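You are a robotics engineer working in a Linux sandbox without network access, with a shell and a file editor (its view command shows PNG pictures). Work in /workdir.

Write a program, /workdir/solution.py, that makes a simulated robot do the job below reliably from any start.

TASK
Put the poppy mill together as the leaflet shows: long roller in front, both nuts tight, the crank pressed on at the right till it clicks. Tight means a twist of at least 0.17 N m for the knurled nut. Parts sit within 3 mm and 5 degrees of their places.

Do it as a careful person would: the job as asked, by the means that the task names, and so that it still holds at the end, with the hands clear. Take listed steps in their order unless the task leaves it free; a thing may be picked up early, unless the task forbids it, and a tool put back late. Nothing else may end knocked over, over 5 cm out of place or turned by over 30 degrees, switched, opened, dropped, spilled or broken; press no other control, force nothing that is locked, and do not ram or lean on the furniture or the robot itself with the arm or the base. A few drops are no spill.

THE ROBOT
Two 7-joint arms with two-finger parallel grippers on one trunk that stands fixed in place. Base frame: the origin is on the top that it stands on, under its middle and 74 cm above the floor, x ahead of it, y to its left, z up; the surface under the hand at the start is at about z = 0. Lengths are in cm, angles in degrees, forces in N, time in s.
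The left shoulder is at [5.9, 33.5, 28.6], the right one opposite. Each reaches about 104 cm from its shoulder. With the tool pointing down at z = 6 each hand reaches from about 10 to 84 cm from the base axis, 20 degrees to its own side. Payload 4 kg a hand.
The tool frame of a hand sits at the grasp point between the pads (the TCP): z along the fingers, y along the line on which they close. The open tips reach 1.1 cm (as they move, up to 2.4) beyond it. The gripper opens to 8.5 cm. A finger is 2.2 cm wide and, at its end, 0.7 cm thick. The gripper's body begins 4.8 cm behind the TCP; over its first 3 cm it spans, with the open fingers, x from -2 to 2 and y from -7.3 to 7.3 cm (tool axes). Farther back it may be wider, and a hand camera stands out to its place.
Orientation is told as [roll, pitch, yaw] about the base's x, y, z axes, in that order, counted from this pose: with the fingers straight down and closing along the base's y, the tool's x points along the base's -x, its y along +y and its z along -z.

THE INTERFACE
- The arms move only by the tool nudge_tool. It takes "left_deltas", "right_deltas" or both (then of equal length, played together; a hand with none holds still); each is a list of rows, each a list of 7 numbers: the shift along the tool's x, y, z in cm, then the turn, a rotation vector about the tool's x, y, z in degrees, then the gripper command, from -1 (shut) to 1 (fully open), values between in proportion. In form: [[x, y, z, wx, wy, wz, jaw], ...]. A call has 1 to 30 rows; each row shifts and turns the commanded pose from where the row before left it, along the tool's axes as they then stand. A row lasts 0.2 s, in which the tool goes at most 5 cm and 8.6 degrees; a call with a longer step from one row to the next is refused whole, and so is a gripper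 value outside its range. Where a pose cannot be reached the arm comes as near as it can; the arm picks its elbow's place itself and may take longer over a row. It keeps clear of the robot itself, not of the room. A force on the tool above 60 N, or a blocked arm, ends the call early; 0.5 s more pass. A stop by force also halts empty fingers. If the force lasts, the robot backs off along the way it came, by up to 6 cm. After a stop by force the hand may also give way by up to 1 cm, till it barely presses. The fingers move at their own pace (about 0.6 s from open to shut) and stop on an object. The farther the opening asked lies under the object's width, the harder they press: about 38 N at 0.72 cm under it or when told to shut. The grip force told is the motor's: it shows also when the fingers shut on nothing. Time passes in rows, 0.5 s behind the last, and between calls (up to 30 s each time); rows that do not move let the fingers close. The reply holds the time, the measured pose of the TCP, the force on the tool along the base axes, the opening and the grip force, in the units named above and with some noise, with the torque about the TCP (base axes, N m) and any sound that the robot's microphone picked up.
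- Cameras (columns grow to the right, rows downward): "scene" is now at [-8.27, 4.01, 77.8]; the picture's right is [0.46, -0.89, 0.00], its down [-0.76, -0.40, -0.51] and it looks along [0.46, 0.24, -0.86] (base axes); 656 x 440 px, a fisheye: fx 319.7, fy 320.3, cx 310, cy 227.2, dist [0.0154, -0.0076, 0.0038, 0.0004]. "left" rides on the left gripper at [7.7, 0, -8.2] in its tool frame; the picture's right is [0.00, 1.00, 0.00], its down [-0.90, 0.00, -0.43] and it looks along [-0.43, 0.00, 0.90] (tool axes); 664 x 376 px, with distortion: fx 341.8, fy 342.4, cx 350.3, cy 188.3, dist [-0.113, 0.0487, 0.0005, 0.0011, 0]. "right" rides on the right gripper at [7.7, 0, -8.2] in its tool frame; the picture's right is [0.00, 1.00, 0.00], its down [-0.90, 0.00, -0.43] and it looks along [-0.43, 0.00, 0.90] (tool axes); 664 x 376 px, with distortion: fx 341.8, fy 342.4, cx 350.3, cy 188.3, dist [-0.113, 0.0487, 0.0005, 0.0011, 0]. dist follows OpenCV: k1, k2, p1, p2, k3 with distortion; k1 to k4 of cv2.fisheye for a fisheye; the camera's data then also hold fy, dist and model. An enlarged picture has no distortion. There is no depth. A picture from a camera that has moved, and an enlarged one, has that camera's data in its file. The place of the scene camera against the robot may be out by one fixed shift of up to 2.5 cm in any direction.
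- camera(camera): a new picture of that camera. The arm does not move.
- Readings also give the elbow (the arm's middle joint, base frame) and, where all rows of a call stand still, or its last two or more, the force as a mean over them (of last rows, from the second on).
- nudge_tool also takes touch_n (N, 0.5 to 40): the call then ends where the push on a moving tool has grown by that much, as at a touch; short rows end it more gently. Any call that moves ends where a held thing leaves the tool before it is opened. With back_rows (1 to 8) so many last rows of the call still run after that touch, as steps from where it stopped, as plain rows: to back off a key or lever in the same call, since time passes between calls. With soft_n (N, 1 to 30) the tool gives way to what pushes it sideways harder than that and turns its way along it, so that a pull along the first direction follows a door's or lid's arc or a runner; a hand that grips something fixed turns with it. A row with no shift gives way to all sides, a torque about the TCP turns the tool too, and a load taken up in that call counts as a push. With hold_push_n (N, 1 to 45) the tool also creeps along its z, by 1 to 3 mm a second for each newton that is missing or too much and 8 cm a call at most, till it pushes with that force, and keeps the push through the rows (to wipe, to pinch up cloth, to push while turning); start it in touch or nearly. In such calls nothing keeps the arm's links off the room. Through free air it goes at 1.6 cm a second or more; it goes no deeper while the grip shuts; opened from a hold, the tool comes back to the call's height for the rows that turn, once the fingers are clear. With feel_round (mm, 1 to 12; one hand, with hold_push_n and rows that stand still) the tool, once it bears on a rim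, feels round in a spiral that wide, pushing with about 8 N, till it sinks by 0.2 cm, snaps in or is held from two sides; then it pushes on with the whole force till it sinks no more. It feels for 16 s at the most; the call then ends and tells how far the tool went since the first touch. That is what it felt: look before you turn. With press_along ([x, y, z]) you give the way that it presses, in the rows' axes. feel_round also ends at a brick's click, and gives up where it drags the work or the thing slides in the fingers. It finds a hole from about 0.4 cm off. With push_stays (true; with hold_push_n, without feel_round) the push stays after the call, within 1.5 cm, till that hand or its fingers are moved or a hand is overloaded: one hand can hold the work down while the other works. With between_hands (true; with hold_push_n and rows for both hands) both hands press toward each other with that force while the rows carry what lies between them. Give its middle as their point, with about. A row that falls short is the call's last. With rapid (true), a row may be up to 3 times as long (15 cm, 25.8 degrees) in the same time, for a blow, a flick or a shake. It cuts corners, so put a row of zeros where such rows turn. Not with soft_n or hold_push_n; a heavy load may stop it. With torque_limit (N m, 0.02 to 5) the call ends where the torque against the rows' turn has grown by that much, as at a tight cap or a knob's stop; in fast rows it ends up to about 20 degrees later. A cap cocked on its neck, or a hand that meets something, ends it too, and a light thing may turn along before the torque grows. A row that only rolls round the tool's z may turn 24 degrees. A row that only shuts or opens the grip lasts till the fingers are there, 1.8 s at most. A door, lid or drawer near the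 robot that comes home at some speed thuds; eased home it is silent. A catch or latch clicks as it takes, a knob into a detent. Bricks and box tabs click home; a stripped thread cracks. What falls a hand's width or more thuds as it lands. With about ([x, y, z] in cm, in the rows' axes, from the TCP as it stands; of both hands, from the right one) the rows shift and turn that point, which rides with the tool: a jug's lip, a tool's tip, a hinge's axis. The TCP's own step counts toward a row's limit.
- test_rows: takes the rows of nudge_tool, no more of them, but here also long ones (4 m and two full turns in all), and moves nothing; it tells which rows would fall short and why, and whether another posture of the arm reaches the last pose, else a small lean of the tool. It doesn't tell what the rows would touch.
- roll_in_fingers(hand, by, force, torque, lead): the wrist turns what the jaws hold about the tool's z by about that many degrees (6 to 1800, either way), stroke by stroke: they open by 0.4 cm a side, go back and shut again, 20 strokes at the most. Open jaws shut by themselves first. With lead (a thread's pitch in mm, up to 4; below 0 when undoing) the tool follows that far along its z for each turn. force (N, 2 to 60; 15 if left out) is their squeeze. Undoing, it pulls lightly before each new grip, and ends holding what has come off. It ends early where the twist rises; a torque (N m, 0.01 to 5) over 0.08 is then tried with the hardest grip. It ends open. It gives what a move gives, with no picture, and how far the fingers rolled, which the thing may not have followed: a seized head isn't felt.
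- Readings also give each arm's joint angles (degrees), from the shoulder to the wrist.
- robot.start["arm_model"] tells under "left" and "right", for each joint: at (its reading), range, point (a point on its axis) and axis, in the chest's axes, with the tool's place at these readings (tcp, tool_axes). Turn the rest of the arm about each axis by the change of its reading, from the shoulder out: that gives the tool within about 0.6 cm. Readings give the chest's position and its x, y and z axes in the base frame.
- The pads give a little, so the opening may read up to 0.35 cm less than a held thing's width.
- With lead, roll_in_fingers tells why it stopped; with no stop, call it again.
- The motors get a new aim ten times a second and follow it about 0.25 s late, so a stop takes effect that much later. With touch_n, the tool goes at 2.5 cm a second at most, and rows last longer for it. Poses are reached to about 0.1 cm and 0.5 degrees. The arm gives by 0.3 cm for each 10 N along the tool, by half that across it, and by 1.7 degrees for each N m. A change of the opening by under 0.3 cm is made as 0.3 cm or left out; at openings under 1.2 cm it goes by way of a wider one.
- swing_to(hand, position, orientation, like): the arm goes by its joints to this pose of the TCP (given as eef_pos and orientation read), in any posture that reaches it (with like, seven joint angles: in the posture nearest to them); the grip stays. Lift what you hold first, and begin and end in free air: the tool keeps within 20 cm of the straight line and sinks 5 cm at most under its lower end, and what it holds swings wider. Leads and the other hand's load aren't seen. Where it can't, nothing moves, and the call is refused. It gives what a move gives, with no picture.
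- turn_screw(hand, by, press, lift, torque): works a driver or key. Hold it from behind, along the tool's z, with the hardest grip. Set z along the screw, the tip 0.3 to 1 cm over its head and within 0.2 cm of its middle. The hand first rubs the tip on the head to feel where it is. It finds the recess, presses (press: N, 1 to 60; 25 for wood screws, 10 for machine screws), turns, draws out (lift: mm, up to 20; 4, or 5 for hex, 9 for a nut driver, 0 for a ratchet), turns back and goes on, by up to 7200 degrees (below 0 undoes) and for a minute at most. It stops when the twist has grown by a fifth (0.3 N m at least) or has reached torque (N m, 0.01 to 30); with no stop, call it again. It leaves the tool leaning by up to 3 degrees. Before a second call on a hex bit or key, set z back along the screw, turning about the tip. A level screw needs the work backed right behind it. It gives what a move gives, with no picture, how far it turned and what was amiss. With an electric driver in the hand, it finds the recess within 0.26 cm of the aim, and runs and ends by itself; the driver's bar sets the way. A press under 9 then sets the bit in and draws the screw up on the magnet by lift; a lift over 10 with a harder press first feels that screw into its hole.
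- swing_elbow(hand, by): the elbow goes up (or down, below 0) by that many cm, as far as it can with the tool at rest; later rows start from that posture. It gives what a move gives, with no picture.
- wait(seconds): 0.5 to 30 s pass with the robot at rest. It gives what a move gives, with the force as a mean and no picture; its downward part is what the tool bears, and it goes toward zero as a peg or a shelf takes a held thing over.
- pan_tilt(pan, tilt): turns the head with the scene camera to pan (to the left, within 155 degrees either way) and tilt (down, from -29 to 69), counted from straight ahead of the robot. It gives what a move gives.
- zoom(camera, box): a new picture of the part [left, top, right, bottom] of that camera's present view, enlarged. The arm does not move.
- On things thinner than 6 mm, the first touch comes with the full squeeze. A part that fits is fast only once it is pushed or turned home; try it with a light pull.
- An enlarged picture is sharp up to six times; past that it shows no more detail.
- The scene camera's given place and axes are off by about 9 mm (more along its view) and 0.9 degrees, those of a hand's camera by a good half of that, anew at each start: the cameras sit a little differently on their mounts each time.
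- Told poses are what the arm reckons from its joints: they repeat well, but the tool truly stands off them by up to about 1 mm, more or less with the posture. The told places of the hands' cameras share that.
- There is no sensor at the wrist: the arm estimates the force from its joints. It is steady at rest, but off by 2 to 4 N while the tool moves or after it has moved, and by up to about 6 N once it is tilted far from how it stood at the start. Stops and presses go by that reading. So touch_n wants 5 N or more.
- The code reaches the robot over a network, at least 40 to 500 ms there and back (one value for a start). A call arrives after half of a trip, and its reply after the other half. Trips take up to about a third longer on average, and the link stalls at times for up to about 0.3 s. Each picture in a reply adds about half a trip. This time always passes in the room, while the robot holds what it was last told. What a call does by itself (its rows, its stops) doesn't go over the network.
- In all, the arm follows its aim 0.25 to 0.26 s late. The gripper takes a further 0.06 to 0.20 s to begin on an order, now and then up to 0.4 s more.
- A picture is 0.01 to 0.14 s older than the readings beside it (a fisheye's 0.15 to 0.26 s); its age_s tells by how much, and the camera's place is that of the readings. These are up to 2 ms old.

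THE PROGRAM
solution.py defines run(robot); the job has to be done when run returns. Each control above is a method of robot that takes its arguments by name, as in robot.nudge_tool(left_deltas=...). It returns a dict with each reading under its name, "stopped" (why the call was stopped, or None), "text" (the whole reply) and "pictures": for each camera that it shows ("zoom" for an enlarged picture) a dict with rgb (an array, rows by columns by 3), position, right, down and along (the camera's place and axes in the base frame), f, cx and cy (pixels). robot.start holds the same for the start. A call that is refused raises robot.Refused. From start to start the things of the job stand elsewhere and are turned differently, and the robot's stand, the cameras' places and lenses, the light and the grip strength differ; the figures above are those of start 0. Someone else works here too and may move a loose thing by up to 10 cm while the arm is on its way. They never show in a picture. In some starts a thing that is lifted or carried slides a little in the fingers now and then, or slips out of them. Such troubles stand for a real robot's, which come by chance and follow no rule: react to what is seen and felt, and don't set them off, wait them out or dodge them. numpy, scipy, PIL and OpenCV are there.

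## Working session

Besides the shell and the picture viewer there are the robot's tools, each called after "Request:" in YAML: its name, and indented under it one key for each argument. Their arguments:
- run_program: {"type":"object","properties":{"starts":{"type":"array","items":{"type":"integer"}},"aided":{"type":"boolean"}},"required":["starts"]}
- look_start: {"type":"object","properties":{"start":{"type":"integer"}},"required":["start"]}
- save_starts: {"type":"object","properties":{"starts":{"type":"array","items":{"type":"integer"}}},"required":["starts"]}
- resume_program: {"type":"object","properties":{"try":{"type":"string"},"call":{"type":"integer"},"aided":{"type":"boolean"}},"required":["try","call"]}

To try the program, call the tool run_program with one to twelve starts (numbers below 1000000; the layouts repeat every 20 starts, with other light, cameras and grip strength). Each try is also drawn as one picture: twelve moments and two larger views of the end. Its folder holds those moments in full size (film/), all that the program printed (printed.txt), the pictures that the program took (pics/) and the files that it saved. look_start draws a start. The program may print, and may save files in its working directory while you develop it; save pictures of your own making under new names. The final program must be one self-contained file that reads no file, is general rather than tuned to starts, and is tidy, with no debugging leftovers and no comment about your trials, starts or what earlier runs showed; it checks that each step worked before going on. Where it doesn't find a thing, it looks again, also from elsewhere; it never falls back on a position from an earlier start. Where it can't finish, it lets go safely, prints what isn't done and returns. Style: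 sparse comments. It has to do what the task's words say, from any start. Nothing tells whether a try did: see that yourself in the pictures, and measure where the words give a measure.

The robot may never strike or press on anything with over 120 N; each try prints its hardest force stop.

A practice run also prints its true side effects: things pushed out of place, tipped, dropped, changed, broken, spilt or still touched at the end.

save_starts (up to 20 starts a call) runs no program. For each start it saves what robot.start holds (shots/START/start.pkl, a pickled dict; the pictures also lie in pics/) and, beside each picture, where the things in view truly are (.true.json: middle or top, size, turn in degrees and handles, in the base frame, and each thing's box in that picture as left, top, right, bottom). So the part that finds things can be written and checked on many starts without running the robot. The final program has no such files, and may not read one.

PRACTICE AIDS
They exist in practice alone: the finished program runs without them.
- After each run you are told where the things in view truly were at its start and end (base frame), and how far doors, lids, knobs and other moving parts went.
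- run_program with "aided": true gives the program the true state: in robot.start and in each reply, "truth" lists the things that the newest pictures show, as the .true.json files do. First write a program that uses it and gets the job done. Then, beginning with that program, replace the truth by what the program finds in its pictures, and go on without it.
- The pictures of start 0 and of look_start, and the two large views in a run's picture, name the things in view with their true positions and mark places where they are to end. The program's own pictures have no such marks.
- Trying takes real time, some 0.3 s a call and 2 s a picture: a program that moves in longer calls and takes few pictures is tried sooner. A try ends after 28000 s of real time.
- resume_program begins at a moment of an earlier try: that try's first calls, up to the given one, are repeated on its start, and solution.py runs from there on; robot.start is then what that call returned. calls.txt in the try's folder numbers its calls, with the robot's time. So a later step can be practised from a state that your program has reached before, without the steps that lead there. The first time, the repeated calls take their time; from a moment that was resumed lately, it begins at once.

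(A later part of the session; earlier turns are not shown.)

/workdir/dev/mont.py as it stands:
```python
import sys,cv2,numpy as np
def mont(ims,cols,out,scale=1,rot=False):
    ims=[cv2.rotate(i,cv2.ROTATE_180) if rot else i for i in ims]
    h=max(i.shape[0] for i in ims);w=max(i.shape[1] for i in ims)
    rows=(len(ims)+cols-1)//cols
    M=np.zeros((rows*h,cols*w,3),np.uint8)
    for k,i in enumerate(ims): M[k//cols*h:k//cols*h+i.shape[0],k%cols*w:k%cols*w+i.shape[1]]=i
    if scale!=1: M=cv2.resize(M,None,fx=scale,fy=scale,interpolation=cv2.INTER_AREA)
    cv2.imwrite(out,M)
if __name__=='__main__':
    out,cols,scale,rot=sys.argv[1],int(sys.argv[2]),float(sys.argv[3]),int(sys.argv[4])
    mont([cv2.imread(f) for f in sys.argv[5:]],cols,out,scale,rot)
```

Request:
run_program:
  starts: [415,416,417,418,419,507,513]

```text
start 415: the program ran to its end; ended at 1220 s after 467 calls; force stops 0; side effects: none; picture: runs/040_start415/film.png
truly, at the start (base frame, cm): meal scuttle middle [16.0, 5.1, 2.5], turned 155.0 degrees; long roller middle [21.4, -23.0, 2.8], turned -13.0 degrees; short roller middle [14.7, -20.0, 2.8], turned -13.0 degrees; axle keeper middle [29.4, 33.1, 1.6], turned -170.0 degrees; axle keeper middle [16.4, 32.9, 1.6], turned 100.0 degrees; seed hopper middle [16.9, 23.6, 4.3], turned 81.0 degrees; hopper cover middle [36.7, -29.4, 1.8], turned -77.0 degrees; knurled nut middle [26.4, 18.3, 0.8], turned 179.0 degrees; knurled nut middle [34.8, 31.2, 0.8], turned 47.0 degrees; mill crank middle [16.5, -36.3, 2.9], turned 178.0 degrees; leaflet middle [56.4, -26.6, 13.3], turned -92.0 degrees; roller rest middle [18.3, -20.8, 1.6], turned -103.0 degrees
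truly, at the end (base frame, cm): meal scuttle middle [28.3, 0.0, 3.7], turned -90.0 degrees; long roller middle [27.9, -1.3, 9.6], turned 0.0 degrees; short roller middle [31.6, 0.0, 9.6], turned -180.0 degrees; axle keeper middle [29.8, 5.8, 11.8], turned 90.0 degrees; axle keeper middle [29.8, -5.7, 11.8], turned -90.0 degrees; seed hopper middle [29.9, 0.1, 15.9], turned 90.0 degrees; hopper cover middle [30.0, 0.2, 21.2], turned -90.0 degrees; knurled nut middle [29.8, 5.7, 14.2], turned 166.0 degrees; knurled nut middle [29.8, -5.7, 14.2], turned -13.0 degrees; mill crank middle [27.9, -10.2, 6.3], turned 180.0 degrees
[68] caught scuttle
[76] caught scuttle
[85] caught scuttle
[93] caught scuttle
[100] caught scuttle
[107] caught scuttle
[108] scuttle: the scuttle doesn't go home
[108] LAY scuttle [49. 20.] [0]
[150] scuttle: the scuttle sits 0.9 cm and 3 degrees off its place
[158] scuttle: the fingers didn't close on the scuttle
[196] caught long roller
[260] LAY hopper [12. 14.] [0]
[279] LAY keeper 2 [48. 26.] [0]
[405] PRESS True 24 [ 0.7 -0.   0.7] went 0.33
[427] caught hopper
[453] caught cover
[467] The poppy mill is put together.

start 416: the program ran to its end; ended at 1138 s after 469 calls; force stops 0; side effects: none; picture: runs/040_start416/film.png
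truly, at the start (base frame, cm): meal scuttle middle [15.5, 1.7, 2.5], turned 135.0 degrees; long roller middle [24.3, -21.1, 2.8], turned -35.0 degrees; short roller middle [19.2, -15.9, 2.8], turned -35.0 degrees; axle keeper middle [16.3, 15.1, 1.6], turned 97.0 degrees; axle keeper middle [32.6, 38.9, 1.6], turned -15.0 degrees; seed hopper middle [23.3, 29.4, 4.3], turned -88.0 degrees; hopper cover middle [41.2, -25.8, 1.8], turned -75.0 degrees; knurled nut middle [38.2, 20.1, 0.8], turned -177.0 degrees; knurled nut middle [22.1, 38.0, 0.8], turned 167.0 degrees; mill crank middle [24.7, -35.0, 1.1], turned 11.0 degrees; roller rest middle [22.2, -17.9, 1.6], turned -125.0 degrees; leaflet middle [61.4, -29.3, 13.3], turned -89.0 degrees
truly, at the end (base frame, cm): meal scuttle middle [33.3, 0.0, 3.7], turned -90.0 degrees; long roller middle [32.9, -1.3, 9.6], turned -180.0 degrees; short roller middle [36.7, 0.1, 9.6], turned -180.0 degrees; axle keeper middle [34.8, 5.6, 11.8], turned 90.0 degrees; axle keeper middle [34.9, -5.7, 11.8], turned -90.0 degrees; seed hopper middle [34.8, 0.1, 15.9], turned -90.0 degrees; hopper cover middle [34.9, 0.1, 21.2], turned -90.0 degrees; knurled nut middle [34.8, 5.7, 14.2], turned 49.0 degrees; knurled nut middle [34.8, -5.7, 14.2], turned -162.0 degrees; mill crank middle [33.0, -10.2, 6.3], turned 1.0 degrees
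[151] right keeper: the keeper 1 doesn't sit in the fingers as it was taken
[151] LAY keeper 1 [48. 30.] [0]
[153] right keeper: the keeper 1 slipped out of the fingers
[186] LAY keeper 1 [50. 30.] [2]
[208] LAY keeper 1 [48. 30.] [0]
[251] left nut: the nut 1 slipped out of the fingers
[281] LAY nut 1 [48. 27.] [1]
[304] LAY nut 1 [48. 28.] [0]
[358] LAY nut 2 [48. 28.] [0]
[421] PRESS True 14 [-1.  0.  0.] went 0.09
[469] The poppy mill is put together.

start 417: the program ran to its end; ended at 1026 s after 351 calls; force stops 0; side effects: none; picture: runs/040_start417/film.png
truly, at the start (base frame, cm): meal scuttle middle [34.6, 4.8, 2.5], turned 98.0 degrees; long roller middle [41.0, -28.6, 2.8], turned 22.0 degrees; short roller middle [33.8, -30.0, 2.8], turned 22.0 degrees; axle keeper middle [42.7, 23.3, 1.6], turned 156.0 degrees; axle keeper middle [31.9, 25.3, 1.6], turned 99.0 degrees; seed hopper middle [19.4, -8.2, 4.3], turned -99.0 degrees; hopper cover middle [58.4, -2.8, 1.8], turned 105.0 degrees; knurled nut middle [34.1, 17.5, 0.8], turned -118.0 degrees; knurled nut middle [31.3, 33.4, 0.8], turned 89.0 degrees; mill crank middle [24.1, -43.6, 1.1], turned -3.0 degrees; roller rest middle [37.3, -28.6, 1.6], turned -68.0 degrees; leaflet middle [62.1, -39.2, 13.3], turned -85.0 degrees
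truly, at the end (base frame, cm): meal scuttle middle [38.3, -9.9, 3.7], turned -90.0 degrees; long roller middle [38.0, -11.3, 9.6], turned -180.0 degrees; short roller middle [41.6, -10.0, 9.6], turned -180.0 degrees; axle keeper middle [39.7, -4.2, 11.8], turned 90.0 degrees; axle keeper middle [39.8, -15.6, 11.8], turned 90.0 degrees; seed hopper middle [39.7, -9.9, 15.9], turned -90.0 degrees; hopper cover middle [39.9, -9.9, 21.2], turned 90.0 degrees; knurled nut middle [39.8, -4.3, 14.2], turned -138.0 degrees; knurled nut middle [39.8, -15.7, 14.2], turned -15.0 degrees; mill crank middle [39.8, -20.2, 6.8], turned 0.0 degrees
[58] LAY hopper [52. 40.] [0]
[224] LAY nut 1 [22.  8.] [0]
[289] PRESS False 24 [-0.9  0.   0.5] went 0.05
[301] PRESS True 32 [-0.9 -0.   0.5] went 0.16
[351] The poppy mill is put together.

start 418: the program ran to its end; ended at 1120 s after 410 calls; force stops 0; side effects: none; picture: runs/040_start418/film.png
truly, at the start (base frame, cm): meal scuttle middle [11.1, 13.4, 2.5], turned -96.0 degrees; long roller middle [26.1, -28.7, 2.8], turned 25.0 degrees; short roller middle [19.0, -30.5, 2.8], turned 25.0 degrees; axle keeper middle [30.8, 23.1, 1.6], turned -169.0 degrees; axle keeper middle [32.1, 9.7, 1.6], turned -97.0 degrees; seed hopper middle [46.5, -2.2, 4.3], turned -20.0 degrees; hopper cover middle [10.8, -12.2, 1.8], turned -112.0 degrees; knurled nut middle [25.5, 15.7, 0.8], turned 162.0 degrees; knurled nut middle [24.3, 20.8, 0.8], turned -53.0 degrees; leaflet middle [49.6, -40.7, 13.3], turned -87.0 degrees; roller rest middle [22.4, -28.9, 1.6], turned -65.0 degrees
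truly, at the end (base frame, cm): meal scuttle middle [28.3, -10.1, 3.7], turned -90.0 degrees; long roller middle [27.9, -11.3, 9.6], turned 180.0 degrees; short roller middle [31.6, -10.0, 9.6], turned 180.0 degrees; axle keeper middle [29.7, -15.7, 11.8], turned 90.0 degrees; axle keeper middle [29.8, -4.3, 11.8], turned -90.0 degrees; seed hopper middle [29.8, -10.1, 15.9], turned -90.0 degrees; hopper cover middle [29.9, -10.1, 21.2], turned -90.0 degrees; knurled nut middle [29.8, -4.3, 14.2], turned 150.0 degrees; knurled nut middle [29.8, -15.7, 14.2], turned -120.0 degrees; mill crank middle [28.0, -20.2, 6.3], turned 0.0 degrees; leaflet middle [49.6, -40.7, 13.3], turned -87.0 degrees
[67] LAY scuttle [47. 17.] [0]
[201] left nut: the fingers didn't close on the nut 2
[265] LAY nut 1 [46. 18.] [0]
[319] LAY crank [43. 21.] [0]
[353] PRESS False 24 [-1.  0. -0.] went 0.07
[365] PRESS True 26 [-1.  0. -0.] went 0.11
[410] The poppy mill is put together.

start 419: the program ran to its end; ended at 892 s after 344 calls; force stops 0; side effects: none; picture: runs/040_start419/film.png
truly, at the start (base frame, cm): meal scuttle middle [25.3, 40.1, 2.5], turned 99.0 degrees; long roller middle [15.9, -20.0, 2.8], turned 9.0 degrees; short roller middle [8.6, -19.6, 2.8], turned 9.0 degrees; axle keeper middle [23.3, 6.3, 1.6], turned -149.0 degrees; axle keeper middle [56.9, 11.5, 1.6], turned -172.0 degrees; seed hopper middle [12.4, 15.2, 4.3], turned 83.0 degrees; hopper cover middle [32.4, -23.5, 1.8], turned -22.0 degrees; knurled nut middle [44.2, 13.0, 0.8], turned -54.0 degrees; knurled nut middle [30.4, 16.9, 0.8], turned -58.0 degrees; mill crank middle [18.1, -39.7, 2.9], turned 174.0 degrees; leaflet middle [59.8, -36.2, 13.3], turned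 -92.0 degrees
truly, at the end (base frame, cm): meal scuttle middle [33.3, -5.1, 3.7], turned -90.0 degrees; long roller middle [32.9, -6.3, 9.6], turned 0.0 degrees; short roller middle [36.7, -5.0, 9.6], turned 180.0 degrees; axle keeper middle [34.9, 0.7, 11.8], turned -90.0 degrees; axle keeper middle [34.8, -10.8, 11.8], turned 90.0 degrees; seed hopper middle [34.8, -5.0, 15.9], turned 90.0 degrees; hopper cover middle [34.8, -5.0, 21.2], turned -90.0 degrees; knurled nut middle [34.8, 0.7, 14.2], turned -68.0 degrees; knurled nut middle [34.8, -10.7, 14.2], turned -93.0 degrees; mill crank middle [32.9, -15.2, 6.3], turned 179.0 degrees
[252] crank: the crank slipped out of the fingers
[293] PRESS True 24 [0.7 0.  0.7] went 0.15
[344] The poppy mill is put together.

start 507: the program ran to its end; ended at 878 s after 309 calls; force stops 0; side effects: none; picture: runs/040_start507/film.png
truly, at the start (base frame, cm): meal scuttle middle [26.3, 7.1, 2.5], turned 172.0 degrees; long roller middle [31.0, -30.8, 2.8], turned 1.0 degrees; short roller middle [23.8, -29.5, 2.8], turned 1.0 degrees; axle keeper middle [46.7, 34.3, 1.6], turned 106.0 degrees; axle keeper middle [21.6, 25.9, 1.6], turned -35.0 degrees; seed hopper middle [47.4, 12.9, 4.3], turned -109.0 degrees; hopper cover middle [21.0, -13.3, 1.8], turned 11.0 degrees; knurled nut middle [36.7, 16.7, 0.8], turned -105.0 degrees; knurled nut middle [50.6, 23.7, 0.8], turned -57.0 degrees; mill crank middle [31.0, -52.3, 1.1], turned -19.0 degrees; roller rest middle [27.5, -29.5, 1.6], turned -89.0 degrees
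truly, at the end (base frame, cm): meal scuttle middle [38.3, -9.9, 3.7], turned -90.0 degrees; long roller middle [37.9, -11.3, 9.6], turned -180.0 degrees; short roller middle [41.6, -9.9, 9.6], turned 0.0 degrees; axle keeper middle [39.7, -15.6, 11.8], turned 90.0 degrees; axle keeper middle [39.7, -4.2, 11.8], turned -90.0 degrees; seed hopper middle [39.8, -10.0, 15.9], turned -90.0 degrees; hopper cover middle [39.8, -9.9, 21.2], turned 91.0 degrees; knurled nut middle [39.8, -4.3, 14.2], turned -122.0 degrees; knurled nut middle [39.8, -15.7, 14.2], turned -100.0 degrees; mill crank middle [37.9, -20.2, 6.3], turned 177.0 degrees
[259] PRESS True 24 [-1.   0.   0.2] went 0.16
[309] The poppy mill is put together.

start 513: the program ran to its end; ended at 922 s after 320 calls; force stops 0; side effects: none; picture: runs/040_start513/film.png
truly, at the start (base frame, cm): meal scuttle middle [29.6, 24.3, 2.5], turned -171.0 degrees; long roller middle [21.4, -8.7, 2.8], turned 26.0 degrees; short roller middle [14.3, -10.7, 2.8], turned 26.0 degrees; axle keeper middle [22.2, 6.2, 1.6], turned 92.0 degrees; axle keeper middle [19.3, 12.7, 1.6], turned 30.0 degrees; seed hopper middle [37.4, 44.4, 4.3], turned 110.0 degrees; hopper cover middle [37.5, -28.2, 1.8], turned -178.0 degrees; knurled nut middle [44.4, 24.5, 0.8], turned 35.0 degrees; knurled nut middle [38.8, 24.2, 0.8], turned -146.0 degrees; mill crank middle [19.5, -32.7, 1.1], turned -46.0 degrees; leaflet middle [64.8, -31.4, 13.3], turned -83.0 degrees; roller rest middle [17.6, -9.0, 1.6], turned -64.0 degrees
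truly, at the end (base frame, cm): meal scuttle middle [38.3, 0.0, 3.7], turned -90.0 degrees; long roller middle [37.9, -1.3, 9.6], turned -180.0 degrees; short roller middle [41.6, 0.0, 9.6], turned 0.0 degrees; axle keeper middle [39.8, 5.6, 11.8], turned 90.0 degrees; axle keeper middle [39.8, -5.6, 11.8], turned -90.0 degrees; seed hopper middle [39.8, 0.0, 15.9], turned 90.0 degrees; hopper cover middle [39.9, 0.0, 21.2], turned -90.0 degrees; knurled nut middle [39.8, -5.7, 14.2], turned 0.0 degrees; knurled nut middle [39.8, 5.7, 14.2], turned -178.0 degrees; mill crank middle [37.9, -10.2, 6.3], turned 179.0 degrees
[243] LAY crank [44. 31.] [0]
[273] PRESS True 24 [-1.  0. -0.] went 0.13
[320] The poppy mill is put together.
```

```bash
cd /workdir; sed -n '/STEP scuttle/,/STEP short roller/p' runs/040_start415/say.txt | cut -c1-210 | grep -v "match\|travel" | head -120
```

```text
[50 99s] ==== STEP scuttle
[50 99s] choose scuttle right w 0.45 open 2.6500000000000004 pick [17.95  9.48  6.45] tilt 0 roll 279 play 29 put [23.69  0.09  7.66] tilt 0 roll 152 play 24 0.7s
[55 113s]   inspect scuttle [  15.6     4.31   -0.01    0.41   -0.31 -114.64] moved [0.1  0.46]
[58 118s]   feel short -0.0 err [ 0.03 -0.01  0.   -0.05  0.3  -0.04] F [-2.0, 0.5, 0.9]
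[59 120s]   jaws 0.0 0.48 F [-2.2, 0.4, 1.0]
[65 129s]   sight hold [-0.07 -0.04 -0.  ] [-0.2  -0.35 -0.43]
[65 129s]   anchor [-0.03  0.06 -0.   -0.   -0.   -0.05]
[68 137s]   feel short 2.31 err [ 0.04 -2.31  0.   -0.    0.25  0.07] F [-1.2, -1.5, 0.9]
[68 137s] PRINT caught scuttle
[72 142s]   sight hold [-0.   -0.02  0.03] [0.18 0.04 0.01]
[72 142s]   anchor [-0.02  0.06 -0.    0.   -0.   -0.06]
[75 150s]   feel short 0.22 err [ 0.   -0.22 -0.03 -0.02  0.09 -0.23] F [1.4, -2.7, -2.0]
[76 152s]   feel short 2.1 err [ 0.03 -0.18 -2.09 -0.02  0.19 -0.23] F [0.0, -4.7, -1.5]
[76 152s] PRINT caught scuttle
[81 158s]   sight hold [-0.   -0.01  0.01] [ 0.06 -0.   -0.01]
[81 158s]   anchor [-0.02  0.06 -0.    0.   -0.   -0.06]
[84 167s]   feel short -0.08 err [-0.1   0.08  0.03  0.24 -0.11 -0.23] F [-6.4, -2.9, 0.6]
[85 169s]   feel short 2.77 err [-0.06  0.3  -2.77  0.14 -0.01 -0.03] F [-1.6, -2.9, -0.3]
[85 169s] PRINT caught scuttle
[90 175s]   sight hold [-0.   -0.01  0.01] [ 0.09  0.23 -0.03]
[90 175s]   anchor [-0.02  0.06 -0.   -0.   -0.   -0.06]
[93 178s]   feel short 10.8 err [ -0.16 -10.8   -0.01   0.33   0.13   0.34] F [-2.1, 1.2, -1.3]
[93 178s] PRINT caught scuttle
[97 181s]   sight hold [-0.01  0.02 -0.03] [-0.18 -0.18  0.  ]
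[97 181s]   anchor [-0.04  0.04 -0.    0.   -0.   -0.04]
[100 184s]   feel short 10.83 err [ -0.13 -10.83   0.05   0.45  -0.05  -0.14] F [-3.1, 0.4, -0.9]
[100 184s] PRINT caught scuttle
[104 186s]   sight hold [0.01 0.01 0.01] [-0.12  0.09 -0.07]
[104 186s]   anchor [-0.01  0.05  0.    0.   -0.   -0.05]
[107 190s]   feel short 10.84 err [ -0.17 -10.84  -0.04   0.23   0.14  -0.02] F [-1.4, 1.9, -1.3]
[107 190s] PRINT caught scuttle
[108 191s] PRINT scuttle: the scuttle doesn't go home
[108 191s] choose scuttle right w 0.48 open 0.48 pick [10.69  0.02 11.41] tilt 0 roll 172 play 28 put [43.4  20.12  6.51] tilt 0 roll 145 play 28 0.2s
[108 191s] PRINT LAY scuttle [49. 20.] [0]
[113 199s]   sight hold [-0.01 -0.01 -0.02] [ 0.15 -0.26  0.21]
[115 204s]   feel short 0.17 err [-0.02 -0.02 -0.17 -0.22  0.28 -0.01] F [-1.4, -0.1, 0.9]
[116 205s]   jaws 2.48 2.49 F [-1.6, 0.2, 0.5]
[118 208s]   inspect scuttle [49.1  20.08  0.04  0.61 -0.43  0.17] moved [0.08 0.43]
[118 208s] choose scuttle left w 0.45 open 2.6500000000000004 pick [43.28 20.    6.46] tilt 1 roll 249 play 24 put [23.69  0.09  7.66] tilt 0 roll 208 play 24 0.5s
[124 223s]   straighten right [-93.7  22.5 -75.1  76.2  21.9  97.3  12.9] [-47.9   9.4  -3.6  77.4   0.6  93.6  34.7]
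[128 232s]   inspect scuttle [49.06 20.02 -0.04  0.27 -0.06 -0.05] moved [0.1  0.54]
[131 237s]   feel short 0.03 err [ 0.02 -0.06 -0.03  0.24 -0.03  0.05] F [-1.8, 2.4, 1.7]
[132 239s]   jaws 0.0 0.48 F [-1.6, 2.8, 1.5]
[138 248s]   sight hold [-0.01  0.08  0.14] [-0.16  0.31 -0.13]
[138 248s]   anchor [-0.03 -0.03 -0.04  0.01 -0.01 -0.02]
[141 257s]   feel short -0.07 err [-0.11 -0.07 -0.12 -0.17  0.22  0.01] F [-5.1, -1.6, -0.2]
[142 260s]   feel short -0.04 err [-0.11  0.03  0.04  0.33 -0.18  0.01] F [-0.8, 0.1, 1.4]
[143 262s]   feel short 0.02 err [-0.06  0.02 -0.07  0.03 -0.08  0.01] F [-3.8, 3.0, -0.7]
[144 263s]   feel short 0.04 err [ 0.06 -0.   -0.05  0.03 -0.08  0.11] F [-5.8, 1.7, -0.6]
[145 264s]   jaws 2.48 2.49 F [-3.6, 0.5, 0.4]
[147 267s]   anchor [ 0.01 -0.02 -0.08  0.    0.01 -0.06]
[147 267s] CHECK scuttle [-0.49 -0.08  1.49 -3.61  0.73  1.05]
[150 269s]   anchor [-0.01 -0.04 -0.11  0.01  0.01 -0.03]
[150 269s] CHECK scuttle [-0.25 -0.37  2.03 -3.05 -0.58  0.06]
[150 269s] PRINT scuttle: the scuttle sits 0.9 cm and 3 degrees off its place
[150 269s] choose scuttle left w 0.45 open 2.6500000000000004 pick [23.75  0.06  8.43] tilt 3 roll 210 play 21 put [23.69  0.09  7.66] tilt 0 roll 208 play 24 0.3s
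[153 272s]   inspect scuttle [29.16 -0.32  2.06 -2.96 -0.66  0.23] moved [0.43 0.15]
[156 277s]   feel short 0.06 err [-0.06  0.06 -0.06  0.04 -0.16  0.01] F [-2.8, 2.0, 2.4]
[157 279s]   jaws 0.0 0.0 F [-3.5, 1.3, 4.7]
[158 280s]   jaws 2.6500000000000004 2.68 F [-2.9, 1.1, 2.0]
[158 280s] PRINT scuttle: the fingers didn't close on the scuttle
[159 283s] FIND AGAIN
[168 289s]   find scene scuttle 0.14 [ 63.14  -1.02   5.94  72.64  67.06 -72.64]
[177 316s]   straighten right [-74.9  12.  -38.8  76.4   7.5  94.   79.6] [-49.4   9.1  -5.5  77.2   0.7  93.6  86.3]
[180 322s]   looks 3 at [28.02 -0.2   2.2 ]
[180 322s]   cand scuttle False [169.74   0.62   0.46] [29.42  0.06  1.94 -2.96 -0.66  0.17] 2.2s
[180 322s]   cand scuttle False [-8.47  0.3   0.29] [  25.93   -0.68    4.9  -138.47  115.     -0.  ] 2.2s
[180 322s]   cand scuttle False [-26.62   0.24   0.32] [ 22.16  -0.17   3.76 -71.97  64.92 -64.92] 2.2s
[180 322s]   cand scuttle True [251.03   0.76   0.45] [29.39  0.19  1.16  0.59  0.75 -0.21] 266.5s
[180 322s]   cand scuttle True [216.91   0.73   0.44] [ 29.39   0.18   1.13   1.04  -1.22 179.58] 266.5s
[180 322s]   cand scuttle True [69.36  0.53  0.41] [ 28.14   0.56   0.59  30.97 -90.19 147.58] 266.5s
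[180 322s] ==== STEP long roller
[180 322s] choose long roller left w 3.6 open 5.800000000000001 pick [ 21.88 -21.55   4.24] tilt 0 roll 209 play 42 put [27.98  0.11 11.07] tilt 0 roll 213 play 32 0.5s
[183 356s]   inspect long roller [ 21.89 -21.6    2.69  -0.07  -0.01 -11.8 ] moved [0.08 1.02]
[186 362s]   feel short -0.06 err [-0.05  0.02  0.06  0.08  0.23 -0.1 ] F [-1.3, 0.5, 1.3]
[187 363s]   jaws 0.0 3.56 F [-0.5, 0.9, 1.6]
[193 371s]   sight hold [0.04 0.06 0.  ] [-0.08 -0.07 -0.75]
[193 371s]   anchor [ 0.01 -0.07 -0.08 -0.01  0.01 -0.06]
[196 376s]   feel short 2.53 err [ 0.03  0.01 -2.53 -0.07  0.03 -0.06] F [-3.6, 2.0, -3.4]
[196 376s] PRINT caught long roller
[200 379s]   sight hold [ 0.01 -0.02 -0.01] [-0.05 -1.07  0.12]
[200 379s]   anchor [ 0.03 -0.06 -0.08 -0.    0.01 -0.04]
[203 385s]   feel short 0.1 err [ 0.05  0.06 -0.1   0.08  0.06 -0.12] F [0.2, 2.4, 3.0]
[204 387s]   jaws 5.52 5.57 F [-2.4, 1.0, 1.4]
[206 389s]   anchor [ 0.01 -0.06 -0.09 -0.01  0.01 -0.04]
[206 389s] CHECK long roller [-1.88  0.05  9.52  0.32 -0.89  0.92]
[206 389s] ==== STEP short roller
```

```bash
cd /workdir; cat src/b_parts.py
```

```text
# ---------------------------------------------------------------- the mill and its parts
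# The body's frame lies on the table under its middle: x to its back, y to its left.

FLOOR, WALL_TOP, SLOT_X, AXLE_Z, STUD_Y, STUD_TOP, LEDGE_Z = 1.2, 12.17, 1.86, 9.57, 5.7, 14.05, 11.55
KEEPER_LEG, KEEPER_TOP, HOPPER_TOP, COVER_LIP, AXLE_END, CRANK_SEAT = 2.04, 3.2, 8.45, 0.79, 9.0, 7.35
KEEPER_Z, NUT_Z, SCUTTLE_X, PITCH, TIGHT = 10.2, 13.4, -0.38, 0.1, 0.27
ALONG_Y = rot_x(-90)
Z = np.array([0.0, 0.0, 1.0])


def slotted_wall(half, foot, top, slot_x, slot_z, ys):
    outline = [(-half, foot), (half, foot), (half, top)]
    for x in (slot_x, -slot_x):
        outline += [(x + 0.65, top), (x + 0.45, top - 0.2), (x + 0.45, slot_z),
                    (x - 0.45, slot_z), (x - 0.45, top - 0.2), (x - 0.65, top)]
    return prism(outline + [(-half, top)], ys, "wood")


def body_solids():
    solids = [box((-6.8, 6.8), (-7, 7), (0, FLOOR), "wood"), box((5.6, 6.8), (-4, 4), (FLOOR, 6.5), "wood")]
    for y in (1, -1):
        solids += [slotted_wall(6.8, FLOOR, WALL_TOP, SLOT_X, AXLE_Z - 0.4, (4 * y, 7 * y)),
                   lathe([(0.3, WALL_TOP), (0.3, STUD_TOP - 0.1), (0.2, STUD_TOP)], "steel", at(y=STUD_Y * y), 12),
                   box((-1.15, 1.15), (7 * y, 9.16 * y), (0, 0.27), "steel")]
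        for x in (1, -1):
            solids += [box((4.46 * x, 6.8 * x), (2.84 * y, 4 * y), (10.38, LEDGE_Z), "steel"),
                       box((6.16 * x, 6.8 * x), (2.84 * y, 4 * y), (LEDGE_Z, 12.42), "steel")]
    return solids


def roller_solids(end):
    return [lathe([(1.65, -3.9), (1.8, -3.75), (1.8, 3.75), (1.65, 3.9)], "stone", ALONG_Y, 36),
            lathe([(0.4, 3.9), (0.4, 6.1), (0.3, 6.2)], "steel", ALONG_Y, 12),
            lathe([(0.3, -end), (0.4, 0.1 - end), (0.4, -3.9)], "steel", ALONG_Y, 12)]


def keeper_solids():
    legs = [prism([(x - 0.27, 0), (x + 0.27, 0), (x + 0.39, 0.16), (x + 0.39, KEEPER_LEG), (x - 0.39, KEEPER_LEG),
                   (x - 0.39, 0.16)], (-1.19, 1.19), "black") for x in (SLOT_X, -SLOT_X)]
    return legs + [box((-3.38, 3.38), (-1.19, 1.19), (KEEPER_LEG, KEEPER_TOP), "black"),
                   lathe([(0.35, KEEPER_LEG - 0.001), (0.35, KEEPER_TOP + 0.001)], "black", n=16)]


def tip_reach(opening):
    return np.sqrt(5.715 ** 2 - (opening / 2 - 0.59) ** 2) - 3.19


def pinches(spot, across, width, depths, cost=0.0):
    """Grips that close along one line, from all round it: tool pose in the part's frame, width, cost."""
    across = np.array(across, float)
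    first = np.cross(across, [1, 0, 0] if abs(across[2]) > 0.9 else [0, 0, 1])
    out = []
    for sign, angle, (rank, depth) in itertools.product((1, -1), range(0, 360, 15), enumerate(depths)):
        z = apply(pose(turn=across * angle), unit(first))
        G = np.eye(4)
        G[:3, :3] = np.c_[np.cross(sign * across, z), sign * across, z]
        G[:3, 3] = spot + z * (depth - tip_reach(width))
        out.append((G, width, cost + 0.6 * rank))
    return out


def round_pinches(spot, width, depths, step, cost=0.0):
    return [grip for a in np.radians(np.arange(0, 180, step))
            for grip in pinches(spot, (np.cos(a), np.sin(a), 0), width, depths, cost)]


Grips = collections.namedtuple("Grips", "poses widths costs family")


class Kind:
    """turns: how many turns about z look alike. lies: the ways it can lie on the table, the usual ones first.
    tipped: slants at which it may be let go, to drop into its usual lie."""

    def __init__(self, solids, colour, turns=1, lies=(np.eye(4),), usual=1, tipped=(), grips=(), perch=None):
        self.shape, self.colour, self.turns, self.usual, self.pinches = Shape(solids), colour, turns, usual, grips
        self.lies, self.tipped = [self.set_down(T) for T in lies], [self.set_down(T) for T in tipped]
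        self.alike = [rot_z(360 * k / turns) for k in range(turns)]
        self.on_table = self.lies[:usual] + self.tipped + self.lies[usual:]
        if perch:
            self.lies = [at(z=perch)] + self.lies
            self.alike = [rot_y(angle) @ T for angle in range(0, 360, 15) for T in self.alike]

    def set_down(self, T):
        return shifted(T, -apply(T, self.shape.middle) * [1, 1, 0] - Z * apply(T, self.shape.verts)[:, 2].min())

    def is_tipped(self, T):
        return any(np.allclose(T[2], slant[2]) for slant in self.tipped)

    def grips(self):
        """The pinches that leave room for the hand: poses, widths, costs, and a number shared by those that are alike."""
        roomy = [(G, width, cost) for G, width, cost in self.pinches
                 if box_gap(apply(inv(G), self.shape.cloud), hand_boxes(min(width + 0.5, 8.5))) > 0.05]
        poses, widths, costs = (np.array(column) for column in zip(*roomy))
        marks = np.sin((np.array(self.alike)[:, None] @ poses).reshape(-1, len(poses), 16) @ np.sqrt(np.arange(2, 18))).sum(0)
        return Grips(poses, widths, costs, np.unique(marks.round(6), return_inverse=True)[1])

    def slants(self):
        """Tilts about its middle, some 30 degrees apart, for a part that has fallen on something."""
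        heights = np.linspace(1, -1, 150)
        turns, ups = 2.39996 * np.arange(150), []
        for up in np.c_[np.sqrt(1 - heights ** 2)[:, None] * np.c_[np.cos(turns), np.sin(turns)], heights]:
            if all(other @ S[:3, :3] @ up < 0.87 for other in ups for S in self.alike):
                ups.append(up)
        return [pose(turn=Rotation.align_vectors(Z, up)[0].as_rotvec(degrees=True)) @ at(*-self.shape.middle) for up in ups]


UP, OVER, SIDE, END = np.eye(4), rot_x(180), rot_x(90), rot_y(90)
ROLLER_GRIPS = ([(ALONG_Y @ G, width, cost) for G, width, cost in round_pinches((0, 0, 0), 3.6, (0.9, 0.6), 15)]
                + pinches((0, 0, 0), (0, 1, 0), 7.8, (-0.58,), 2))
KINDS = {
    "body": Kind(body_solids(), "wood"),
    "leaflet": Kind([prism([(-9.65, 0), (-9.3, 0), (4.2, 26.35), (3.85, 26.5)], (-21, 21), "paper"),
                     box((-9.2, 9.65), (-21, 21), (0, 0.3), "paper")], "paper"),
    "rest": Kind([box((-6.2, 6.2), (-5.6, 5.6), (0, 0.45), "wood")]
                 + [slotted_wall(6.2, 0.45, 3.15, 3.6, 2.38, (4.2 * y, 5.6 * y)) for y in (1, -1)], "wood", 2),
    "scuttle": Kind(
        [trunk([(5.94, 3.78, 0), (5.94, 3.78, 4.9), (5.52, 3.41, 4.9), (5.52, 3.41, 0.42)], "walnut"),
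         lathe([(0.56, 0), (0.56, 0.76), (0.95, 1.14), (0.95, 2.08), (0.77, 2.21)], "brass",
               at(-5.94, 0, 2.77) @ rot_y(-90), 16)],
        "walnut", 1, (UP, SIDE, rot_x(-90), OVER, END),
        grips=pinches((-5.77, 0, 4.4), (1, 0, 0), 0.45, (0.45,)) + pinches((0, 0, 3.2), (0, 1, 0), 7.7, (0.9,), 0.5)
        + pinches((5.77, 0, 3.7), (1, 0, 0), 0.45, (0.8,), 1)
        + [g for y in (1, -1) for g in pinches((-0.5, 3.62 * y, 3.7), (0, 1, 0), 0.45, (0.8,), 1)
           + pinches((0, 3.5 * y, 2.45), (0, 0, 1), 4.9, (1.2,), 1)]),
    "long roller": Kind(roller_solids(AXLE_END), "stone", 1, grips=ROLLER_GRIPS, perch=2.78),
    "short roller": Kind(roller_solids(6.2), "stone", 2, grips=ROLLER_GRIPS, perch=2.78),
    "keeper": Kind(keeper_solids(), "black", 2, (UP, rot_y(60.5), SIDE, END, OVER),
                   grips=pinches((0, 0, 2.7), (0, 1, 0), 2.4, (0.5, 0.3))
                   + pinches((0, 0, 2.7), (1, 0, 0), 6.8, (0.5, 0.3), 1.5) + pinches((0, 0, 0.8), (1, 0, 0), 4.5, (0.5,), 1.5)
                   + [g for x in (1, -1) for z in (1.1, 2.4) for g in pinches((SLOT_X * x, 0, z), (0, 1, 0), 2.4, (0.6,), 1.5)]),
    "nut": Kind([lathe([(0.33, 0.6), (0.33, 0), (0.8, 0), (0.8, 0.505), (1.255, 0.505), (1.255, 1.6), (0.33, 1.6), (0.33, 0.61)],
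                       "brass")],
                "brass", 24, (UP, SIDE, OVER),
                grips=round_pinches((0, 0, 1), 2.45, (0.7, 0.45), 15)
                + [g for z in (0.6, 1.25) for g in round_pinches((0, 0, z), 2.45, (0.45,), 15, 1)]),
    "crank": Kind(
        [lathe([(0.42, 1.5), (0.42, 0), (1.08, 0), (1.08, 2.05), (0.93, 2.19)], "red"),
         box((0.89, 7.56), (-0.76, 0.76), (0.02, 0.54), "red"),
         lathe([(0.58, 0.54), (0.99, 1.51), (0.99, 5.53), (0.68, 5.79)], "wood", at(6.69))],
        "red", 1, (rot_x(89), rot_x(-89), UP), 3,
        grips=pinches((0, 0, 1.8), (1, 0, 0), 2.2, (0.85, 0.6)) + pinches((0, 0, 1.3), (1, 0, 0), 2.2, (0.6,))
        + pinches((0, 0, 1.3), (0, 1, 0), 2.2, (0.9, 0.6)) + pinches((0, 0, 1.8), (0, 1, 0), 2.2, (0.85,), 0.3)
        + pinches((3.5, 0, 0.28), (0, 0, 1), 0.52, (0.6, 0.3), 1)),
    "hopper": Kind(
        [trunk([(5.94, 3.88, 0), (5.94, 3.88, 0.38)], "steel"),
         trunk([(1.56, 3.88, 0.38), (5.59, 3.88, 7.28), (5.59, 3.88, HOPPER_TOP), (5.29, 3.58, HOPPER_TOP),
                (5.29, 3.58, 7.25), (1.27, 3.56, 0.4)], "steel")],
        "steel", 2, (UP, rot_y(87.6), SIDE, OVER),
        grips=pinches((0, 0, 7.2), (0, 1, 0), 7.8, (1.1,))
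        + [g for y in (1, -1) for g in pinches((0, 3.73 * y, 7.2), (0, 1, 0), 0.3, (0.9,), 1)]
        + [g for x, z in ((0, 1.8), (3, 6.5), (-3, 6.5)) for g in pinches((x, 0, z), (0, 1, 0), 7.8, (1.1,), 1)]
        + [g for x in (1, -1) for y in (1, -1) for g in pinches((4.6 * x, 2.5 * y, 0.19), (0, 0, 1), 0.38, (0.8,), 1.5)]),
    "cover": Kind(
        [trunk([(5.15, 3.45, 0), (5.15, 3.45, COVER_LIP)], "wood"), trunk([(5.8, 4.1, COVER_LIP), (5.8, 4.1, 1.23)], "wood"),
         lathe([(0.81, 1.23), (1.09, 1.94), (1.09, 3.15), (0.8, 3.47)], "wood")],
        "wood", 2, (UP, rot_x(146), rot_y(156)), tipped=(rot_x(35), rot_y(28)),
        grips=round_pinches((0, 0, 2.55), 2.2, (1.0, 0.7), 15) + pinches((0, 0, 0.3), (0, 1, 0), 6.9, (0.35,), 2)
        + [g for x, y in ((0, 2.8), (0, -2.8), (4.4, 0), (-4.4, 0)) for g in pinches((x, y, 0.61), (0, 0, 1), 1.23, (0.7,), 2)]),
}
AXLE_STUB = Shape([lathe([(0.3, -AXLE_END), (0.4, 0.1 - AXLE_END), (0.4, -6.6)], "steel", ALONG_Y, 12)])
PARTS = {name: KINDS[name.rstrip(" 12")] for name in (
    "body", "leaflet", "scuttle", "crank", "long roller", "short roller", "rest", "cover", "hopper", "nut 1", "nut 2",
    "keeper 1", "keeper 2")}


# ---------------------------------------------------------------- the robot's shape

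UPPER_ARM, FOREARM, WRIST = 42.08, 31.43, 30.95
POST = [lathe([(4.7, 0), (4.7, 4.6)], "black"), box((-3.5, 3.5), (-3.5, 3.5), (4.6, 9), "black"),
        box((-9, 7.6), (-2.9, 2.9), (9, 10.9), "black"),
        loft([rect(-2.8, 1.2, -2, 2, 10.9), rect(-12, -8, -2, 2, 45)], "black")]
UPPER_ARM_SHAPE = Shape([lathe([(7, 0), (6.5, UPPER_ARM + 5)], "paper", n=12)])
FOREARM_SHAPE = Shape([lathe([(6, 0), (5, FOREARM + 4)], "paper", n=12)])


def column(x, y):
    return [lathe([(5.2, 0), (5.2, 20), (6.5, 24), (6.5, 35)], "paper", at(x, y)),
            box((x - 7.5, x), (y - 3.8, y + 3.8), (0, 14), "paper")]


def pad_shapes(opening):
    """The pads, and a sleeve over the part of them that the knuckles may hide."""
    tip, y = tip_reach(opening), opening / 2
    outline = [(-1.1, tip - 3.74), (1.1, tip - 3.74), (1.1, tip - 0.44), (0.97, tip - 0.13), (0.66, tip),
               (-0.66, tip), (-0.97, tip - 0.13), (-1.1, tip - 0.44)]
    pads = [prism(outline, (s * (y + a), s * (y + b)), "black") for s in (1, -1) for a, b in ((0, 0.153), (0.153, 0.667))]
    sleeves = [box((-1.3, 1.05), (s * (y - 0.1), s * (y + 0.8)), (tip - 4, tip - 2.5), "black") for s in (1, -1)]
    return Shape(pads), Shape(sleeves)


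def hand_boxes(opening):
    """Rows of x, y and z limits in the tool's frame, for the half with y above 0; the finger comes first."""
    tip, y = tip_reach(opening), opening / 2
    return np.array([
        (-0.8, 0.8, y, y + 0.7, tip - 0.3, tip), (-1.1, 1.1, y, y + 0.7, tip - 3.75, tip - 0.25),
        (-0.75, 0.75, y + 0.7, y + 1.35, tip - 3.4, tip - 0.6), (-1.4, 1.4, y + 0.2, y + 1.5, tip - 5.2, tip - 3.3),
        (-1.4, 1.4, y + 1.5, y + 3.2, tip - 5.4, tip - 3.8), (-2, 2, 0.3, max(y + 3.2, 5.3), -6, tip - 5.2),
        (-2, 2, 0, 7.3, -8.5, -4.8), (-3.8, 3.8, 0, 3.8, -22, -8.5), (-6.1, -3.7, 0, 1.9, -11.6, -7.4),
        (3.7, 9.8, 0, 1.5, -12.5, -7.6), (3.7, 8.2, 0, 4.7, -16.6, -13.4), (-4.5, 4.5, 0, 4.5, -34, -22)])


@functools.lru_cache(64)
def hand_shape(opening, boxes=None):
    return Shape([box(b[0:2], s * b[2:4], b[4:6], "black") for b in hand_boxes(opening)[:boxes] for s in (1, -1)])
```

```bash
cd /workdir; cat dev/env.py; ls dev; ls runs/040_start415 | head -50 | tr '\n' ' '
```

```text
import sys,glob,pickle,json,time
sys.path.insert(0,'/workdir/dev')
from mont import mont
for _f in sorted(glob.glob('/workdir/src/[a-z]_*.py')): exec(compile(open(_f).read(),_f,'exec'))
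np.set_printoptions(precision=2,suppress=True,linewidth=200)
def draw(view,objs,im=None,col=(255,255,0),step=.1):
    if im is None: im=np.ascontiguousarray(view.rgb[:,:,::-1]).copy()
    for k,(sh,T) in enumerate(objs):
        P,_=view.edge_spots(sh,T,objs[:k]+objs[k+1:],step)
        for u in view.project(apply(T,P)): im[int(round(u[1])),int(round(u[0]))]=col
    return im
def yaw(T): return np.degrees(np.arctan2(T[1,0],T[0,0]))
def views(run):
    out=[]
    for d in pickle.load(open(f'/workdir/runs/{run}/views.pkl','rb')):
        cam=Camera(d['side'],[.5]*6); cam.fix.T=d['fix']; cam.table=d['table']+np.float32(np.log(200))*(d['table'][0]<7); T=d['told']
        v=View(dict(rgb=cv2.imdecode(d['rgb'],1),f=d['f'],cx=d['centre'][0],cy=d['centre'][1],position=T[:3,3],right=T[:3,0],down=T[:3,1],along=T[:3,2]),cam,d['tool'])
        v.d=d; out.append(v)
    return {v.d['n']:v for v in out}
def six(T): return np.r_[T[:3,3],turn_of(T)]
def big(view,objs,box=None,k=3,step=.05,hiders=()):
    im=cv2.resize(np.ascontiguousarray(view.rgb[:,:,::-1]),None,fx=k,fy=k,interpolation=cv2.INTER_CUBIC)
    for sh,T in objs:
        P,_=view.edge_spots(sh,T,list(hiders),step)
        for u in (view.project(apply(T,P))+.5)*k-.5: im[int(round(u[1])),int(round(u[0]))]=(255,255,0)
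    im=im[::-1,::-1]
    if box: im=im[box[1]*k:box[3]*k,box[0]*k:box[2]*k]
    return np.ascontiguousarray(im)
class Fake:
    Refused=RuntimeError
    def __init__(s,start): s.start=start
    def test_rows(s,**k): return {}
def load(run,n):
    d,arms,head=pickle.load(open(f'/workdir/runs/{run}/state{n}.pkl','rb'))
    job=Job(Fake(pickle.load(open(f'/workdir/runs/{run}/start.pkl','rb')))); job.__dict__.update(d)
    job.head.fix.T,job.head.table=head['T'],head['table']
    for a,s in zip(job.arms,arms):
        c=s.pop('camera'); a.__dict__.update(s); a.camera.fix.T,a.camera.table=c['T'],c['table']
    return job
def ways_of(job,step): return [Way(w.cost,[job.places[step.anchor]@T for T in w.poses]) for w in step.ways]
b1.py
b2.py
b3.py
c1.py
c2.py
col0.py
dims.py
e1.py
e2.py
e3.py
e4.py
e5.py
e6.py
e7.py
env.py
fit1.pkl
fit2.pkl
fit_lin0.0.pkl
fit_log0.0.pkl
fit_raw-0.5.pkl
fit_raw0.0.pkl
fit_raw0.5.pkl
g1.py
g2.py
g3.py
g4.py
g5.py
h1.py
h2.py
h3.py
hooks.py
joints.py
k1.py
k2.py
lib0.py
main.py
mk.sh
mont.py
n1.py
n2.py
p1.py
p2.py
p3.py
r1.py
r2.py
r3.py
r4.py
s1.py
s2.py
s3.py
sh.py
sim.py
sim2.py
sub.py
t1.py
x1.py
x2.py
x3.py
x4.py
calls.txt film film.png log.txt o017_find_body.jpg o026_body.jpg o032_find_body.jpg o041_body.jpg o050_stub.jpg o055_scuttle.jpg o065_body.jpg o065_scuttle.jpg o072_body.jpg o072_scuttle.jpg o081_body.jpg o081_scuttle.jpg o090_body.jpg o090_scuttle.jpg o097_body.jpg o097_scuttle.jpg o104_body.jpg o104_scuttle.jpg o113_scuttle.jpg o118_scuttle.jpg o128_scuttle.jpg o138_body.jpg o138_scuttle.jpg o147_body.jpg o147_scuttle.jpg o150_body.jpg o150_scuttle.jpg o153_scuttle.jpg o180_seek0.jpg o180_seek1.jpg o183_long_roller.jpg o193_body.jpg o193_long_roller.jpg o200_body.jpg o200_long_roller.jpg o206_body.jpg o206_long_roller.jpg o211_short_roller.jpg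 o221_body.jpg o221_short_roller.jpg o227_body.jpg o227_short_roller.jpg o238_keeper.jpg o246_body.jpg o246_keeper.jpg o252_body.jpg 
```

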